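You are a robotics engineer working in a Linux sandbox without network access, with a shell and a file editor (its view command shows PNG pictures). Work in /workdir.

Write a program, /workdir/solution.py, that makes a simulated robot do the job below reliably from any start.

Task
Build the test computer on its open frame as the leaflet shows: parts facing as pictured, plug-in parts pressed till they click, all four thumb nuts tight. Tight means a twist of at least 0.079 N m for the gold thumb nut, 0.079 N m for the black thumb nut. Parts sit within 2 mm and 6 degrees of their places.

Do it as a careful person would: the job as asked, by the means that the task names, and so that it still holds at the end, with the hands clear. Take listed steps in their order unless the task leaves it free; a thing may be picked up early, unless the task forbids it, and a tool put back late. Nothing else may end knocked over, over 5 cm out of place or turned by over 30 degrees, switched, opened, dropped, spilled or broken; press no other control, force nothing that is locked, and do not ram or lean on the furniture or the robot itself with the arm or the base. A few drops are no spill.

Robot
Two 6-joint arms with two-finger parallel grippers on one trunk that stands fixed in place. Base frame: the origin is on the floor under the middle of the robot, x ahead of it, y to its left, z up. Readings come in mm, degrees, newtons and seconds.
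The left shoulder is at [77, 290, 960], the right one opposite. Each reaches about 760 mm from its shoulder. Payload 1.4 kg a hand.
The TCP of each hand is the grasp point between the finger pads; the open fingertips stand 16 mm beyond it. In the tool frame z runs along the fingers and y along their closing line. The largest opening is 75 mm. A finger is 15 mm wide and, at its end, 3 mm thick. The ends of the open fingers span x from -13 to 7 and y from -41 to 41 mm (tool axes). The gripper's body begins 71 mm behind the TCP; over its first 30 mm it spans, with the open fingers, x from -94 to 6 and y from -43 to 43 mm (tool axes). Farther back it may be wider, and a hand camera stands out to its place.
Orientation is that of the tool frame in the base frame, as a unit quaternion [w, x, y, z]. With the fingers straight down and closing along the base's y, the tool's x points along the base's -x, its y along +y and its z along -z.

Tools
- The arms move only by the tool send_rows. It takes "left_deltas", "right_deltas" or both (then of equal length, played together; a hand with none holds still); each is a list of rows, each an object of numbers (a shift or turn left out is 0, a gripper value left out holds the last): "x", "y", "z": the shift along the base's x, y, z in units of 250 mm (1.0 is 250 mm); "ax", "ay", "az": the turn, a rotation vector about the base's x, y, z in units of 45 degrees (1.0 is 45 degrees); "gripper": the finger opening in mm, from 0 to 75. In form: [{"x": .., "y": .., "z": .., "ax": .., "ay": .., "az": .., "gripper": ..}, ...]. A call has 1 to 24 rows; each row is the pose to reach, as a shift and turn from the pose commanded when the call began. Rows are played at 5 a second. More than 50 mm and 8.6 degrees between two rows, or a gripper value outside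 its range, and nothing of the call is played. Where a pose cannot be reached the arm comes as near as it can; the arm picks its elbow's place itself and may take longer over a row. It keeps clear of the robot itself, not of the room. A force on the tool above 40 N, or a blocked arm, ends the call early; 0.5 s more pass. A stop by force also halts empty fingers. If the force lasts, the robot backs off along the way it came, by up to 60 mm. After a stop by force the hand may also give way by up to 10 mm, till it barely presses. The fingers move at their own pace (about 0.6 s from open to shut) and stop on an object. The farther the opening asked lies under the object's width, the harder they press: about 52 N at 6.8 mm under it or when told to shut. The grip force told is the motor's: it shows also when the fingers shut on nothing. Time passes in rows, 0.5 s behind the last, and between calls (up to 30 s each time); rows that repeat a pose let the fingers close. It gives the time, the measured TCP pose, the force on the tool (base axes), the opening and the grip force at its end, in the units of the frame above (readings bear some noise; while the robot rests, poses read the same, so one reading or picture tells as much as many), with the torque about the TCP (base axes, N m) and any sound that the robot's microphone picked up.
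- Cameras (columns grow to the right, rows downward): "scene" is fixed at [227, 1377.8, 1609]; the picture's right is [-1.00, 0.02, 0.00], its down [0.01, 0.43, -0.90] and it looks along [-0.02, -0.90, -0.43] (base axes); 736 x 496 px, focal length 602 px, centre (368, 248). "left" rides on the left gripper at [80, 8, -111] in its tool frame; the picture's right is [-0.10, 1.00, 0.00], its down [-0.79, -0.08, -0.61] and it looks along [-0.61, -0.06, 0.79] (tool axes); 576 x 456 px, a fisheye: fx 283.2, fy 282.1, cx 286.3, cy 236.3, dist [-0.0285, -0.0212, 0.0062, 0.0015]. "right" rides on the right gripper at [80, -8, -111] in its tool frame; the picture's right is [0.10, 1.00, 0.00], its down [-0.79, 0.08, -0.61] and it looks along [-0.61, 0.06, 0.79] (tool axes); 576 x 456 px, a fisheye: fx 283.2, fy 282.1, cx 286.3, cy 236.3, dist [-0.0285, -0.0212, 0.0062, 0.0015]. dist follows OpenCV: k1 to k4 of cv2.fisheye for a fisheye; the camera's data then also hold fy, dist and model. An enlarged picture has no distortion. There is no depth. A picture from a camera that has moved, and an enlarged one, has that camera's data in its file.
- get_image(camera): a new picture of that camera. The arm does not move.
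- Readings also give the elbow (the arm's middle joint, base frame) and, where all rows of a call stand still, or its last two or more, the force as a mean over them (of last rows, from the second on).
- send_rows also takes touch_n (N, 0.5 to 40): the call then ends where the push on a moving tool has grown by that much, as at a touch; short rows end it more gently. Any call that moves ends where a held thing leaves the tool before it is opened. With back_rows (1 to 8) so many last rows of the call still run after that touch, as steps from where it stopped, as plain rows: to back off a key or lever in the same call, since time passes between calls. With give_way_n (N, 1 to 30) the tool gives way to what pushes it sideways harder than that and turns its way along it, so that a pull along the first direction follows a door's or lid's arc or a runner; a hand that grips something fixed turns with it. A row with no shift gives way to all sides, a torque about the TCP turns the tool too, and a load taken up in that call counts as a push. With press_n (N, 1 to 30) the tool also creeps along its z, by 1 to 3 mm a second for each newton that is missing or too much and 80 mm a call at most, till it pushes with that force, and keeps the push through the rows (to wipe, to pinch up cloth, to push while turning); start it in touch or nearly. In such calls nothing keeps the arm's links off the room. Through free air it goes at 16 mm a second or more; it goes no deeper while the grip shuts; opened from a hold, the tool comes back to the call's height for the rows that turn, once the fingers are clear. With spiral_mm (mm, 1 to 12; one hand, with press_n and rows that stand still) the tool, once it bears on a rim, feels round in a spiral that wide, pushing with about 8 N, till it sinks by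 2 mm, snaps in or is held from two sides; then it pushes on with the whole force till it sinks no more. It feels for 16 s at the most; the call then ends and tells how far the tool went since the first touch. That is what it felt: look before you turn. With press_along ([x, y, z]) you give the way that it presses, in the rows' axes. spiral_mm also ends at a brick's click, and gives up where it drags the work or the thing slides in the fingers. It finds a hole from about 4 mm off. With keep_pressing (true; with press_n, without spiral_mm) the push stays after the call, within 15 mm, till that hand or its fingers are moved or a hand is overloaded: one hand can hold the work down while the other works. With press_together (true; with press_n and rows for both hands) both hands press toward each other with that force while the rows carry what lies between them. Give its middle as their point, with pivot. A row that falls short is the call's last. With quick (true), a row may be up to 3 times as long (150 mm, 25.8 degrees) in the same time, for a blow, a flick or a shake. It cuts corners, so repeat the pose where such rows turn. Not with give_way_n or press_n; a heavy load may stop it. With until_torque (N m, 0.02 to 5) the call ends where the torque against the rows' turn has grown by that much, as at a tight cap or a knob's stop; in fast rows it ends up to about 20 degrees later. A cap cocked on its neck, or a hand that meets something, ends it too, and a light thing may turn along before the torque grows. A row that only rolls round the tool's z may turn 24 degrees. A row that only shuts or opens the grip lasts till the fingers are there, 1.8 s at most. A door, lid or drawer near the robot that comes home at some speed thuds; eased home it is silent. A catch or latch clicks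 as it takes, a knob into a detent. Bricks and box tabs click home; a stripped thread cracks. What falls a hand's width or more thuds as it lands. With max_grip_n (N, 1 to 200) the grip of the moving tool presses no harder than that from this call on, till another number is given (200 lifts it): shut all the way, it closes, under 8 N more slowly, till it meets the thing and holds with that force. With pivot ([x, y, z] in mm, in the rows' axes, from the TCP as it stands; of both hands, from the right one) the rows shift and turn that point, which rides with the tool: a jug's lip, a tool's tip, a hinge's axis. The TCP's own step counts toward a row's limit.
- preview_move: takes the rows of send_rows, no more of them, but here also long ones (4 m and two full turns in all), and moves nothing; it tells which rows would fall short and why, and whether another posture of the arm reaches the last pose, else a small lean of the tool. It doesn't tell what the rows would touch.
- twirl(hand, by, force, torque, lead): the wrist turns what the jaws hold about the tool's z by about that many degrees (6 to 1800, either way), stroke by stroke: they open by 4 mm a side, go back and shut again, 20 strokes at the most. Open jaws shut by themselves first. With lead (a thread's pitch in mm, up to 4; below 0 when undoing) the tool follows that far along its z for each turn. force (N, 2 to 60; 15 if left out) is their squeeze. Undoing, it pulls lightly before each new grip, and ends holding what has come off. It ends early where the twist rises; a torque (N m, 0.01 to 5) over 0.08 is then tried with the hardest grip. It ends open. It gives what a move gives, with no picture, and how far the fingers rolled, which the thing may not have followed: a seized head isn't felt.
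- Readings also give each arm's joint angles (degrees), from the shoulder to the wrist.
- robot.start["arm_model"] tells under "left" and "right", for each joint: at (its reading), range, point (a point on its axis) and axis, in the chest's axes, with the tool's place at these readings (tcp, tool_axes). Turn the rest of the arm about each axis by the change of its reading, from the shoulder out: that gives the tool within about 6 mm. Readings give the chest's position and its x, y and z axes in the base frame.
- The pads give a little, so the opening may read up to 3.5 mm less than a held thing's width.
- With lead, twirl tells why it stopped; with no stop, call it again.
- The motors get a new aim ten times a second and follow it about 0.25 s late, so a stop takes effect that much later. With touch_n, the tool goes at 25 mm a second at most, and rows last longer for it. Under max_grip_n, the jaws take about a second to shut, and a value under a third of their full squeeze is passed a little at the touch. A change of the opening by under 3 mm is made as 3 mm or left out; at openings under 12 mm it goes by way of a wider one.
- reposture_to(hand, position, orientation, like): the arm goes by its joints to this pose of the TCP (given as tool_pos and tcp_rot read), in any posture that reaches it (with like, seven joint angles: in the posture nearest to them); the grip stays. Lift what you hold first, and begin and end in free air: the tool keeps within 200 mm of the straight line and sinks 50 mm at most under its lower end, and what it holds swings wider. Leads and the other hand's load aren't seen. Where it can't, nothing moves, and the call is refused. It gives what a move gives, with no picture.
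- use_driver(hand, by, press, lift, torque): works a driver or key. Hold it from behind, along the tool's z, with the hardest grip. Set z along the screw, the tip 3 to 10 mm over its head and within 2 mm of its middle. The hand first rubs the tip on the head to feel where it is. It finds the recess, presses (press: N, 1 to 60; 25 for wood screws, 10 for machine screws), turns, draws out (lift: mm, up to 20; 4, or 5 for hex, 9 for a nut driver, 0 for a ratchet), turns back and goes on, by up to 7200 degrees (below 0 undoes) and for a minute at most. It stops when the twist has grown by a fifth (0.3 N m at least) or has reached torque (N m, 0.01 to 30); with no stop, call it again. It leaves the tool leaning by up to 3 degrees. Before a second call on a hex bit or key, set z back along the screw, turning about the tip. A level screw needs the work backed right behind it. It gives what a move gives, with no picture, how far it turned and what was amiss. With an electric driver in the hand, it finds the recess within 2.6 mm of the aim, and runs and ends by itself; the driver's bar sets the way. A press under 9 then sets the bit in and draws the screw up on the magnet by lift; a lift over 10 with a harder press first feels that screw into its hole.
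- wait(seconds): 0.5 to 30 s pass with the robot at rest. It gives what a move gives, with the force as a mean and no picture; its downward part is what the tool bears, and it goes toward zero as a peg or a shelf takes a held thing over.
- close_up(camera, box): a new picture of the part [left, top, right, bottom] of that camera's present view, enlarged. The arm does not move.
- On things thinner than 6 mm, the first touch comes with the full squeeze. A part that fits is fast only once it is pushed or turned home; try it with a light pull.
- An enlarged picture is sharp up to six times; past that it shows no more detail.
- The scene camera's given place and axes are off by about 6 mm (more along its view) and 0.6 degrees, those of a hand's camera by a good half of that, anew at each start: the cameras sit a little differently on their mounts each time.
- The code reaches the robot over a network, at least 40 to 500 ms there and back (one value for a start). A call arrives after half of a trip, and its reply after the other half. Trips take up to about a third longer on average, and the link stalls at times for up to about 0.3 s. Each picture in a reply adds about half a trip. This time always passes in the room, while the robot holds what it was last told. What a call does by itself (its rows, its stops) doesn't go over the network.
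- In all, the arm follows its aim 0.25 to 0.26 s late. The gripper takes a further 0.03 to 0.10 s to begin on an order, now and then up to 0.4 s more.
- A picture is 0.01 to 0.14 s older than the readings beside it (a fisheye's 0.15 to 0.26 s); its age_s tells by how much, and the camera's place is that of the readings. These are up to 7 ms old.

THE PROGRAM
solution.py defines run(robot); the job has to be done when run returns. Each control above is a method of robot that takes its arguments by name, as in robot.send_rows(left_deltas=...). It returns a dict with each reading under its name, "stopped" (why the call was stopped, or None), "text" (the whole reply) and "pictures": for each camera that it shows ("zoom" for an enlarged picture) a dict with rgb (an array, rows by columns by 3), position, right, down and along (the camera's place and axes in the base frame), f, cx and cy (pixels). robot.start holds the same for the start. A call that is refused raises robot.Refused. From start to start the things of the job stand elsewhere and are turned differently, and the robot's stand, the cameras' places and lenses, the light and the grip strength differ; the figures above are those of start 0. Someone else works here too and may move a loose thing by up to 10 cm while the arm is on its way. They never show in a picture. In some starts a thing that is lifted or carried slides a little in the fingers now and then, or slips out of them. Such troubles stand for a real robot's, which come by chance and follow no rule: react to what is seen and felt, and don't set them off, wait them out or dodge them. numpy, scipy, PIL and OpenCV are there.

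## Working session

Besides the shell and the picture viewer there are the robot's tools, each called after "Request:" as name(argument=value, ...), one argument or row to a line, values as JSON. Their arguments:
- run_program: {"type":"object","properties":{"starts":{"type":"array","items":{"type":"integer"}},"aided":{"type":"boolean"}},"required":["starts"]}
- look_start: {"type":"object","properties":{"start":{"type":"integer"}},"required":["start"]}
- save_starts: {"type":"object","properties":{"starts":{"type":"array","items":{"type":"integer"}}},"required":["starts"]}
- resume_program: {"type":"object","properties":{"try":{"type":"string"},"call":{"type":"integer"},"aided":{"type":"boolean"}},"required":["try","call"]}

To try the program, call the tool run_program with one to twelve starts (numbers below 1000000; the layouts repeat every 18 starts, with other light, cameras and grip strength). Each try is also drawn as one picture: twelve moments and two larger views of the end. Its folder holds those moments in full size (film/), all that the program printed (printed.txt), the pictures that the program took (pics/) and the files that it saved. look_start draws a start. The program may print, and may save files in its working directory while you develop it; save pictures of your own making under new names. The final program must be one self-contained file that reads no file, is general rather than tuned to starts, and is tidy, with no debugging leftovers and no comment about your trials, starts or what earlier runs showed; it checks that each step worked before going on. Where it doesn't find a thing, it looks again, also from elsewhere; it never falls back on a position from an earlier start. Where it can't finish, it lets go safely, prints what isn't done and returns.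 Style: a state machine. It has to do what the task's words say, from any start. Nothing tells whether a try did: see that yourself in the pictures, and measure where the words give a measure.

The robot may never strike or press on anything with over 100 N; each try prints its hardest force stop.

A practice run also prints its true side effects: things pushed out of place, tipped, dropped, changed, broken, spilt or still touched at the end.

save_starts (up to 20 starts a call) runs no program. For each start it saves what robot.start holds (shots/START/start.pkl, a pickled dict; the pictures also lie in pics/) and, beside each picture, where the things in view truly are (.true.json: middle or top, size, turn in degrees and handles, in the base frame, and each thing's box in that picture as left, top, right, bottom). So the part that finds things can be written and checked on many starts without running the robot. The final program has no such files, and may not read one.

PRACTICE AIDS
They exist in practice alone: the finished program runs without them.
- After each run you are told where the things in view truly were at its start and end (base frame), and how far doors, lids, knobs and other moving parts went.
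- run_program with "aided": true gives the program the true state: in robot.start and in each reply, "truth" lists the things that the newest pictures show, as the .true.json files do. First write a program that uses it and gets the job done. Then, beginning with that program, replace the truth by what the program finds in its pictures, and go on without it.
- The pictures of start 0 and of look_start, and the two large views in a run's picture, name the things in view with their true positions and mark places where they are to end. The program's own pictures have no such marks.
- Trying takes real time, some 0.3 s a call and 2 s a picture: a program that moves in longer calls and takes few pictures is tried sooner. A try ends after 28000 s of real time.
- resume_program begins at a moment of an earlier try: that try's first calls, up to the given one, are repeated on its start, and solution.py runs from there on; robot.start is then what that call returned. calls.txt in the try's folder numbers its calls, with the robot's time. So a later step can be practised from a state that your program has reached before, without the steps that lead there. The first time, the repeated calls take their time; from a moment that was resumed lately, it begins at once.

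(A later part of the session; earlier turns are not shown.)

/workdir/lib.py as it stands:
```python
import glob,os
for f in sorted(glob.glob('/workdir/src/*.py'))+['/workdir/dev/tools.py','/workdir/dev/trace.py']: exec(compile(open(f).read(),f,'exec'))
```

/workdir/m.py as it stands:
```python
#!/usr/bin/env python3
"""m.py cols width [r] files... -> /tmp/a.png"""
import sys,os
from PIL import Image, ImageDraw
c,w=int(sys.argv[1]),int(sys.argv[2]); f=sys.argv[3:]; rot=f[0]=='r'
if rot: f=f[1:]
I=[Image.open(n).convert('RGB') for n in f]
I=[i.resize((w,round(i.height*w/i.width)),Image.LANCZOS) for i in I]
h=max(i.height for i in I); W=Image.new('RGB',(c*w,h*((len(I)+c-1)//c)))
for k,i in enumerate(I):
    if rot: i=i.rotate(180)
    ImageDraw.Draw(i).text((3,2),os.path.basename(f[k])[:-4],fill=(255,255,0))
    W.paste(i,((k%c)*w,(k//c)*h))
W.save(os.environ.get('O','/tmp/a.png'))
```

```bash
cd /workdir && awk '/choose black nut pick left 3.03/,/GIVING UP black nut/' runs/043_start4/printed.txt | cut -c1-125 | grep -v "checkpoint\|meas frame .* ok .*tw\[.\?.0\.[0-9] .\?.0\.[0-9]" | head -48; awk '/choose black nut pick right 4.52/,/choose black nut deliver right 2.09/' runs/043_start11/printed.txt | cut -c1-125 | grep -v "checkpoint\|meas frame .* ok .*tw\[.\?.0\.[0-9] .\?.0\.[0-9]" | head -40
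```

```text
choose black nut pick left 3.03 26.9 [-0.    0.01 -1.  ] [284.5  -44.87 740.04]
132 meas black nut     ok  q0.62 s0.71 c0.55 n382 su1.8 tw[ 1.7 -0.8  0.1 -0.8  0.3  2.2] @[286.2 -45.8 740.2]
133 meas black nut     ok  q0.53 s0.69 c0.40 n452 su1.0 tw[-0.2 -0.5 -0.2  0.1 -0.3  0.1] @[285.5 -45.5 739.8]
close_on miss [3.39 1.47 2.29]
close_on miss [1.23 0.68 0.77]
gripped 12.9 13.5
choose black nut deliver left 1.43 26.9 [-0.01  0.01 -1.  ] [449.89 105.7  775.12]
135 meas black nut     ok  q0.53 s0.57 c0.49 n235 su1.1 tw[ 0.8 -0.6 -1.4  0.4  0.1  1.1] @[453.9 105.7 798.7]
137 meas black nut     ok  q0.62 s0.69 c0.55 n278 su0.9 tw[ 0.5 -0.4 -1.1  0.2  0.1  0.7] @[451.4 104.6 783.3]
hover [-1.19 -1.6 ] 9.01 9.01 [-0.05 -0.73  1.34 -0.76  0.   -0.15]
hover [1.94 1.85] 6.72 6.72 [-0.04 -0.55  0.3  -0.6  -0.15  0.1 ]
hover [-0.88 -1.09] 9.55 9.55 [-0.06 -0.44  0.91 -0.51 -0.18 -0.17]
hover [-0.41 -0.46] 8.77 8.77 [-0.05 -0.42  0.67 -0.4  -0.17 -0.27]
lower [-1.22 -1.8 ] [6.24 6.24] [-0.5 -0.8  2. ] 
bear 4.0 [-1.69 -1.93] [5.93 5.93] [ 0.8 -0.5  4.2] 
stir [-0.59 -1.74] [5.71 5.71] [-1.7  0.8  2.1] 
138 meas frame         ok  q0.58 s0.59 c0.58 n189 su2.5 tw[ 0.1  0.  -0.   0.1 -0.2  0.1] @[431.6  56.5 740. ]
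139 meas black nut     ok  q0.63 s0.69 c0.57 n271 su0.9 tw[ 0.4 -0.3 -0.8 -0.   0.2  0.6] @[448.2 105.3 783.2]
hover [0.03 0.92] 8.57 8.57 [-0.01 -0.44  0.66 -0.68  0.14 -0.08]
lower [-0.26 -1.06] [3.35 3.35] [ 2.3 -1.1 -0.1] 
start nut -100 2.67 4.34 [-1.2  0.4 -5.9]
strokes -1.0 220
stroke -0.1 0.02 12.9 [ 1.46 -0.18 -4.1 ] 
stroke 0.0 0.04 12.9 [ 0.96 -0.47 -4.01] 
stroke 0.16 0.01 12.9 [ 0.66 -0.67 -4.09] 
stroke -0.08 0.0 12.9 [ 1.06 -0.37 -4.19] 
stroke 0.27 0.04 12.9 [ 0.96 -0.47 -5.16] 
stroke 0.41 -0.04 12.9 [ 0.96 -0.47 -4.87] 
stroke 0.45 0.0 12.9 [ 0.56 -0.77 -4.88] 
stroke -0.09 -0.02 12.7 [ 1.17  0.13 -4.97] 
stroke -0.14 0.01 12.9 [ 0.86 -0.18 -3.49] 
stroke 1.3 0.16 12.7 [ 1.05 -0.88 -3.97] 
stroke 1.14 0.14 12.7 [ 1.24 -0.5  -2.79] 
140 meas frame         ok  q0.52 s0.53 c0.50 n305 su2.7 tw[ 2.2 -0.4 -0.1 -0.2 -0.1 -0. ] @[433.4  55.9 740. ]
141 meas black nut     BAD q0.41 s0.42 c0.41 n229 su3.9 tw[ -3.1  -3.4 -10.2  -0.2  -0.2  -0.6] @[445.8 102.3 765.1]
142 meas black nut     BAD q0.39 s0.41 c0.37 n280 su1.6 tw[ 0.1 -1.3 -4.  -0.7 -7.4  0.5] @[449.9 104.4 771.3]
Trouble in 'check': the black nut is not seen where it should be
choose black nut pick left 3.07 26.9 [ 0.  0. -1.] [448.82 105.78 775.25]
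143 meas black nut     ok  q0.45 s0.46 c0.45 n338 su0.4 tw[ 0.9 -0.5 -0.1 -1.1 -0.3  0.9] @[449.8 105.2 775.2]
144 meas black nut     BAD q0.44 s0.43 c0.45 n438 su0.9 tw[ 0.7 -0.2 -0.4 -0.2 -0.1  0.3] @[450.2 105.  774.8]
Trouble in 'pick': the black nut is not between the fingers
choose black nut pick left 3.08 26.9 [ 0.01 -0.02 -1.  ] [449.55 105.24 775.2 ]
145 meas black nut     BAD q0.40 s0.53 c0.30 n265 su1.3 tw[ 0.7 -0.8 -1.8  0.5 -0.5  1. ] @[450.3 104.5 773.4]
146 iden black nut     BAD q0.32 s0.33 c0.31 n82 su1.1 tw[ 0.   2.6  1.6  0.   0.4 -5.7] @[515.5 105.1 758.9]
147 iden black nut     BAD q0.32 s0.32 c0.31 n48 su3.6 tw[ -1.7   7.2   5.7  -0.   -0.5 -33. ] @[527.  105.8 763. ]
148 iden black nut     ok  q0.62 s0.67 c0.57 n160 su3.2 tw[-1.4 -2.6  8.7  0.4 -0.   2.2] @[293.7 240.7 748.7]
149 iden black nut     BAD q0.42 s0.40 c0.46 n109 su4.4 tw[  4.   -8.8 -13.7   0.7   0.9 -26.5] @[459.9  92.4 768. ]
choose black nut pick left 3.0 26.9 [ 0.  0. -1.] [293.61 239.7  740.04]
choose black nut pick right 4.52 26.9 [ 0.23  0.13 -0.97] [ 297.18 -328.14  740.05]
167 meas black nut     ok  q0.53 s0.70 c0.41 n344 su1.8 tw[-1.4  1.7 -0.5 -0.3  0.9 -0.2] @[ 295.6 -326.5  739.5]
168 meas black nut     ok  q0.51 s0.61 c0.43 n435 su1.4 tw[ 0.7 -0.4 -0.4  0.1 -0.2 -0.1] @[ 297.7 -327.2  739.7]
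close_on miss [0.49 0.7  1.32]
close_on miss [ 0.91 -0.23  0.47]
gripped 12.9 13.5
choose black nut deliver right 2.24 26.9 [ 0.09  0.24 -0.97] [478.35 -42.18 775.05]
170 meas black nut     ok  q0.67 s0.74 c0.60 n189 su1.0 tw[ 0.7  1.8 -1.4 -0.1  0.5 -0.7] @[479.6 -39.2 800.2]
172 meas black nut     ok  q0.66 s0.72 c0.62 n240 su0.7 tw[ 0.3  1.  -0.9 -0.1  0.1  0.1] @[479.2 -39.7 785.8]
hover [1.47 0.97] 11.48 11.48 [ 0.05 -0.18  0.9  -0.68  0.29  0.02]
hover [0.47 0.44] 10.14 10.14 [ 0.02  0.19 -0.16  0.17  0.2  -0.1 ]
lower [0.5  0.72] [4.1 4.1] [-0.5 -0.1  1.2] 
start nut -120 3.62 6.07 [ 1.2  0.7 -4.5]
173 meas frame         ok  q0.59 s0.49 c0.70 n231 su2.4 tw[ 1.1  0.2 -0.6 -0.1 -0.4  0.3] @[459.2 -10.5 739.4]
174 meas black nut     ok  q0.66 s0.68 c0.64 n244 su0.9 tw[ 0.2  0.6 -0.7  0.1  0.1  0.6] @[477.7 -41.7 781.8]
hover [-0.82  0.43] 7.17 7.17 [ 0.07 -0.39  0.22  0.03  0.21  0.19]
lower [0.57 0.56] [6.38 6.38] [ 0.8 -0.5  0.5] 
bear 4.0 [0.29 1.15] [4.55 4.55] [-1.   0.2  1.5] 
stir [0.39 0.84] [5.24 5.24] [-0.2 -0.2  2.1] 
176 meas black nut     ok  q0.66 s0.69 c0.64 n246 su1.4 tw[ 0.2  0.7 -0.7 -0.7  0.5  0.3] @[479.8 -41.5 785.3]
hover [ 1.11 -0.77] 10.75 10.75 [-0.04 -0.19  0.76 -0.57 -0.23 -0.14]
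hover [-0.47  0.79] 9.23 9.23 [-0.08  0.03 -0.03 -0.11 -0.01 -0.04]
lower [0.26 0.74] [5.32 5.32] [-1.8  0.5  0.4] 
bear 4.0 [0.35 0.69] [4.26 4.26] [1.1 1.6 1.7] 
start nut -120 3.77 6.54 [ 3.2  1.5 -6.3]
177 meas frame         ok  q0.61 s0.52 c0.71 n235 su1.8 tw[ 1.   0.1 -0.6 -0.1 -0.3  0.2] @[459.  -10.6 739.4]
178 meas black nut     ok  q0.65 s0.69 c0.60 n242 su1.0 tw[ 0.3  0.7 -0.7  0.5  0.1  0.3] @[479.1 -42.1 785.1]
hover [ 0.03 -0.82] 10.55 10.55 [ 0.23 -0.37  0.94 -0.7   0.24  0.02]
lower [ 4.38 -2.93] [7.02 7.02] [-0.4 -0.4  2.9] 
bear 4.0 [ 4.1  -1.81] [6.96 6.96] [-1.6 -0.5  1.8] 
stir [ 0.89 -2.08] [7.64 7.64] [-2.  -1.3  3.7] 
180 meas black nut     ok  q0.66 s0.68 c0.64 n253 su1.2 tw[ 0.2  0.5 -0.5  0.3  0.4  0.5] @[478.2 -43.  783. ]
hover [-1.06 -0.94] 8.33 8.33 [ 0.11 -0.15  0.13 -0.32  0.08  0.34]
hover [0.54 0.35] 9.71 9.71 [ 0.03  0.08 -0.04  0.13  0.15 -0.29]
lower [0.56 1.  ] [4.25 4.25] [-1.1 -0.2  2.7] 
start nut -120 3.44 5.95 [-0.9  0.3 -6.8]
Trouble in 'deliver': the black nut does not catch its thread
choose black nut deliver right 2.09 26.9 [ 0.05  0.26 -0.96] [478.3  -42.1  775.12]
```

```bash
cd /workdir && R=runs/043_start4; Q=runs/043_start11; ./m.py 4 400 $Q/m059.jpg $Q/m067.jpg $Q/m083.jpg $Q/m172.jpg $R/m135.jpg $R/m139.jpg $R/m141.jpg $R/m144.jpg
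```

```text
(no output)
```

View /tmp/a.png

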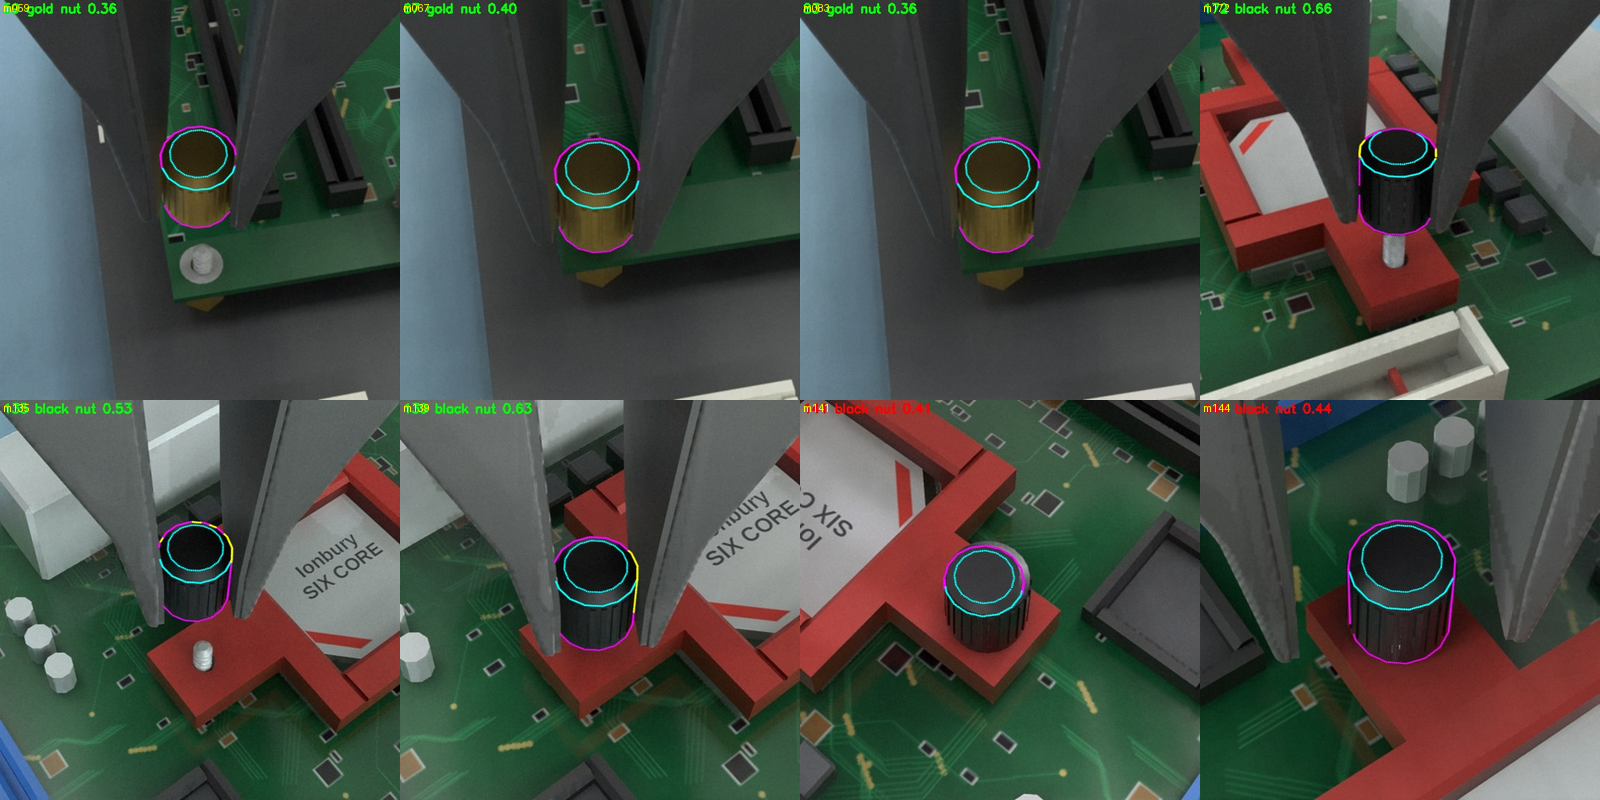

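```bash
cd /workdir && for r in 4 11; do echo "== $r"; grep -E " (meas|iden) (power|card|memory|drive)" runs/043_start$r/printed.txt | awk '{print $1,$3,($4=="module"?$5:$4),($4=="module"?$6:$5)}' | tr '\n' ';' | sed 's/memory/M/g;s/power/P/g;s/card/C/g;s/drive/D/g;s/ ok / /g'; echo; done; ls runs/043_start4/pics | wc -l; ls runs/043_start4/pics | head -8; cat dev/z2.py | head -60
```

```text
== 4
020 C BAD q0.49;021 M q0.70;022 M q0.69;023 D q0.74;025 P q0.65;068 C BAD q0.24;127 C BAD q0.37;238 P q0.50;239 P BAD q0.40;240 P q0.48;241 P BAD q0.44;242 P q0.51;243 P q0.46;245 P BAD q0.42;246 P BAD q0.42;247 P q0.46;248 M q0.70;249 M q0.58;251 M q0.62;253 M q0.59;255 M q0.53;257 M q0.54;259 M q0.54;261 M q0.53;263 M q0.59;265 M q0.58;267 M q0.52;269 M q0.56;271 M q0.54;273 M q0.54;274 M q0.57;275 M q0.64;276 M q0.63;277 M q0.50;278 M q0.61;279 M BAD q0.42;280 M q0.52;281 M q0.59;282 M BAD q0.43;283 M q0.61;284 M q0.77;285 M q0.64;287 M q0.60;289 M q0.58;291 M q0.57;293 M q0.56;295 M q0.56;297 M q0.57;298 M q0.54;299 M BAD q0.39;304 M q0.55;305 M BAD q0.39;307 M q0.56;309 M q0.53;311 M q0.54;313 M q0.55;315 M q0.55;317 M q0.54;318 M q0.58;319 M q0.59;320 M q0.56;321 M q0.58;352 C BAD q0.34;353 D q0.59;354 D q0.52;356 D q0.53;358 D q0.53;360 D q0.53;362 D q0.52;364 D q0.54;366 D q0.54;368 D q0.50;370 D q0.53;372 D q0.55;373 D q0.57;374 D q0.46;376 D q0.53;378 D q0.44;380 D q0.54;389 C BAD q0.32;406 C BAD q0.35;411 C BAD q0.33;
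== 11
020 C q0.56;022 M q0.67;023 M q0.67;024 D q0.68;026 P q0.55;196 P q0.50;197 P BAD q0.42;198 P q0.48;199 P BAD q0.44;200 P q0.51;201 P q0.46;203 P q0.51;205 P q0.51;207 P q0.52;209 P q0.51;211 P q0.51;213 P q0.51;214 P q0.45;215 M q0.69;216 M q0.55;218 M q0.56;220 M q0.52;222 M q0.52;224 M q0.52;226 M q0.52;228 M q0.51;230 M q0.54;232 M q0.52;234 M q0.51;236 M q0.51;238 M q0.52;240 M q0.51;241 M q0.57;242 M BAD q0.20;243 M q0.57;244 M BAD q0.21;246 M q0.53;248 M q0.53;250 M q0.54;252 M q0.53;254 M q0.54;256 M q0.53;257 M q0.56;258 M BAD q0.20;259 M q0.55;260 M BAD q0.21;262 M q0.54;264 M q0.53;266 M q0.52;268 M q0.52;269 M q0.56;270 M BAD q0.22;271 M q0.58;272 M BAD q0.23;274 M q0.55;276 M q0.53;278 M BAD q0.32;279 M BAD q0.39;280 M q0.46;281 M BAD q0.10;282 M BAD q0.39;283 M BAD q0.10;285 M BAD q0.35;286 M q0.44;288 M BAD q0.38;289 M BAD q0.39;290 M q0.42;291 M BAD q0.10;292 M q0.42;293 M BAD q0.11;294 M q0.44;295 M BAD q0.22;296 M q0.44;297 M BAD q0.11;
1452
000_left.json
000_left.png
000_right.json
000_right.png
000_scene.json
000_scene.png
005_left.json
005_left.png
exec(open('/workdir/lib.py').read())
import pickle
LOG=pickle.load(open('/workdir/runs/042_start11/views.pkl','rb'))
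def mkview(e):
    v=View.__new__(View); v.__dict__.update(e[2]); v.rgb=e[1].astype(np.float32); v.blurs={}; return v
def fit(i,shape,sp=(8,8,8,3,3,3)):
    v=mkview(LOG[i]); m=Match([v],shape,LOG[i][3],variances(sp),[]).solve(); m=Match([v],shape,m.frame,variances((1,1,1,1,1,1)),[]).solve(); return v,m
def rect(v,T,shape,axis,level,lo,hi,k):
    a=1-axis; us=np.arange(lo[0],hi[0],1/k); zs=np.arange(hi[1],lo[1],-1/k)
    P=np.zeros((len(zs),len(us),3)); P[...,a]=us[None]; P[...,2]=zs[:,None]; P[...,axis]=level
    im=np.clip(255*(np.clip(sample(v.rgb,v.project(apply(T,P))),0,255)/255)**.65,0,255).astype(np.uint8).copy()
    st=5 if k>6 else 10
    for u in range(-100,101,st):
        x=int(round((u-lo[0])*k))
        if 0<=x<im.shape[1]: im[::4,x]=(255,255,0); cv2.putText(im,str(u),(x+1,12),0,.35,(255,0,255),1)
    for z in range(0,120,st):
        y=int(round((hi[1]-z)*k))
        if 0<=y<im.shape[0]: im[y,::4]=(255,255,0); cv2.putText(im,str(z),(1,y-1),0,.35,(255,0,255),1)
    return im
def over(v,shape,T):
    im=np.ascontiguousarray(np.clip(255*(np.clip(v.rgb,0,255)/255)**.7,0,255).astype(np.uint8)); o=Outline(v,shape,T,[],1500)
    for p in v.project(apply(T,o.points)): cv2.circle(im,(int(round(p[0]*8)),int(round(p[1]*8))),5,(255,0,255),-1,cv2.LINE_AA,3)
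    return im[::-1,::-1]
def fit_params(model,P,free,shots,reaches=(2,1.5,1,1,.7,.5,.5),psig=1.5):
    """shots: list of [view,T,others]"""
    P=dict(P); P0=dict(P); nP=len(free); N=nP+6*len(shots)
    for reach in reaches:
        sh=model(P); E=sh.edges; dE=np.array([(model(dict(P,**{k:P[k]+.01})).edges-E)/.01 for k in free]); lines=[]
        for si,(v,T,oth) in enumerate(shots):
            o=Outline(v,sh,T,oth,1000); mid=apply(T,sh.middle)
            d=E[:,1]-E[:,0]; s=np.clip(((o.points[:,None]-E[:,0])*d).sum(-1)/(d*d).sum(1),0,1); dist=np.linalg.norm(o.points[:,None]-E[:,0]-s[...,None]*d,axis=-1); e=dist.argmin(1); s=s[np.arange(len(e)),e][:,None]
            wide=max(reach/o.grain,2.5); off=np.linspace(-wide-1,wide+1,int(min(4*wide,40))//2*2+5); sc=o.profiles(off,max(.8,min(wide/6,.5/o.grain)))
            sl=o.slopes(mid); R=np.zeros((len(e),N)); R[:,:nP]=np.einsum('pni,ni->np',dE[:,e,0]*(1-s)+dE[:,e,1]*s,sl[:,:3]@T[:3,:3]); R[:,nP+6*si:nP+6*si+6]=sl
            lines.append((R,*peaks(sc,off),o.weight,wide))
        sig=np.r_[[psig]*nP,np.tile([3,3,3,2,2,2],len(shots))]; prior=np.diag(1/sig**2); cur=np.r_[[P[k]-P0[k] for k in free],np.zeros(N-nP)]; step=np.zeros(N)
        for narrow in (.6,.6,.45,.45,.3,.3):
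            H=prior.copy(); b=-prior@cur; su=[]
            for R,sc,pl,w,wide in lines:
                width=max(narrow*wide,.9); ch=sc*np.exp(-.5*((pl-(R@step)[:,None])/width)**2); m=ch.sum(1); tg=(ch*pl).sum(1)/(m+1e-12); tr=w*m/(m+.05); s=.2*tr/(.6*width)**2
                H+=(R.T*s)@R; b+=R.T@(s*tg); su.append(tr.sum()/w.sum())
            step=np.linalg.solve(H,b)
        for k,x in zip(free,step): P[k]+=x
        for si,s in enumerate(shots): s[1]=twisted(s[1],apply(s[1],sh.middle),step[nP+6*si:nP+6*si+6])
    sd=np.sqrt(np.diag(np.linalg.inv(H)))
    print(' '.join('%s=%.1f(%.1f)'%(k,P[k],s) for k,s in zip(free,sd)),np.round(su,2)); return P
```

```bash
cd /workdir && wc -l src/*.py dev/harness.py dev/trace.py && cat /tmp/simlog.txt | tail -5; ps aux | grep sim.py | head
```

```text
   145 src/a_geom.py
    68 src/b_kin.py
   480 src/c_vision.py
   209 src/d_models.py
   100 src/d_parts.py
   168 src/e_world.py
   190 src/f_arm.py
   287 src/g_sight.py
   449 src/h_plan.py
   150 src/h_slide.py
   552 src/i_skills.py
   172 src/j_job.py
    85 dev/harness.py
    19 dev/trace.py
  3074 total
  (missing black nut )
agent     7603  0.0  0.0   4320  2648 ?        S    13:54   0:00 grep sim.py
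```

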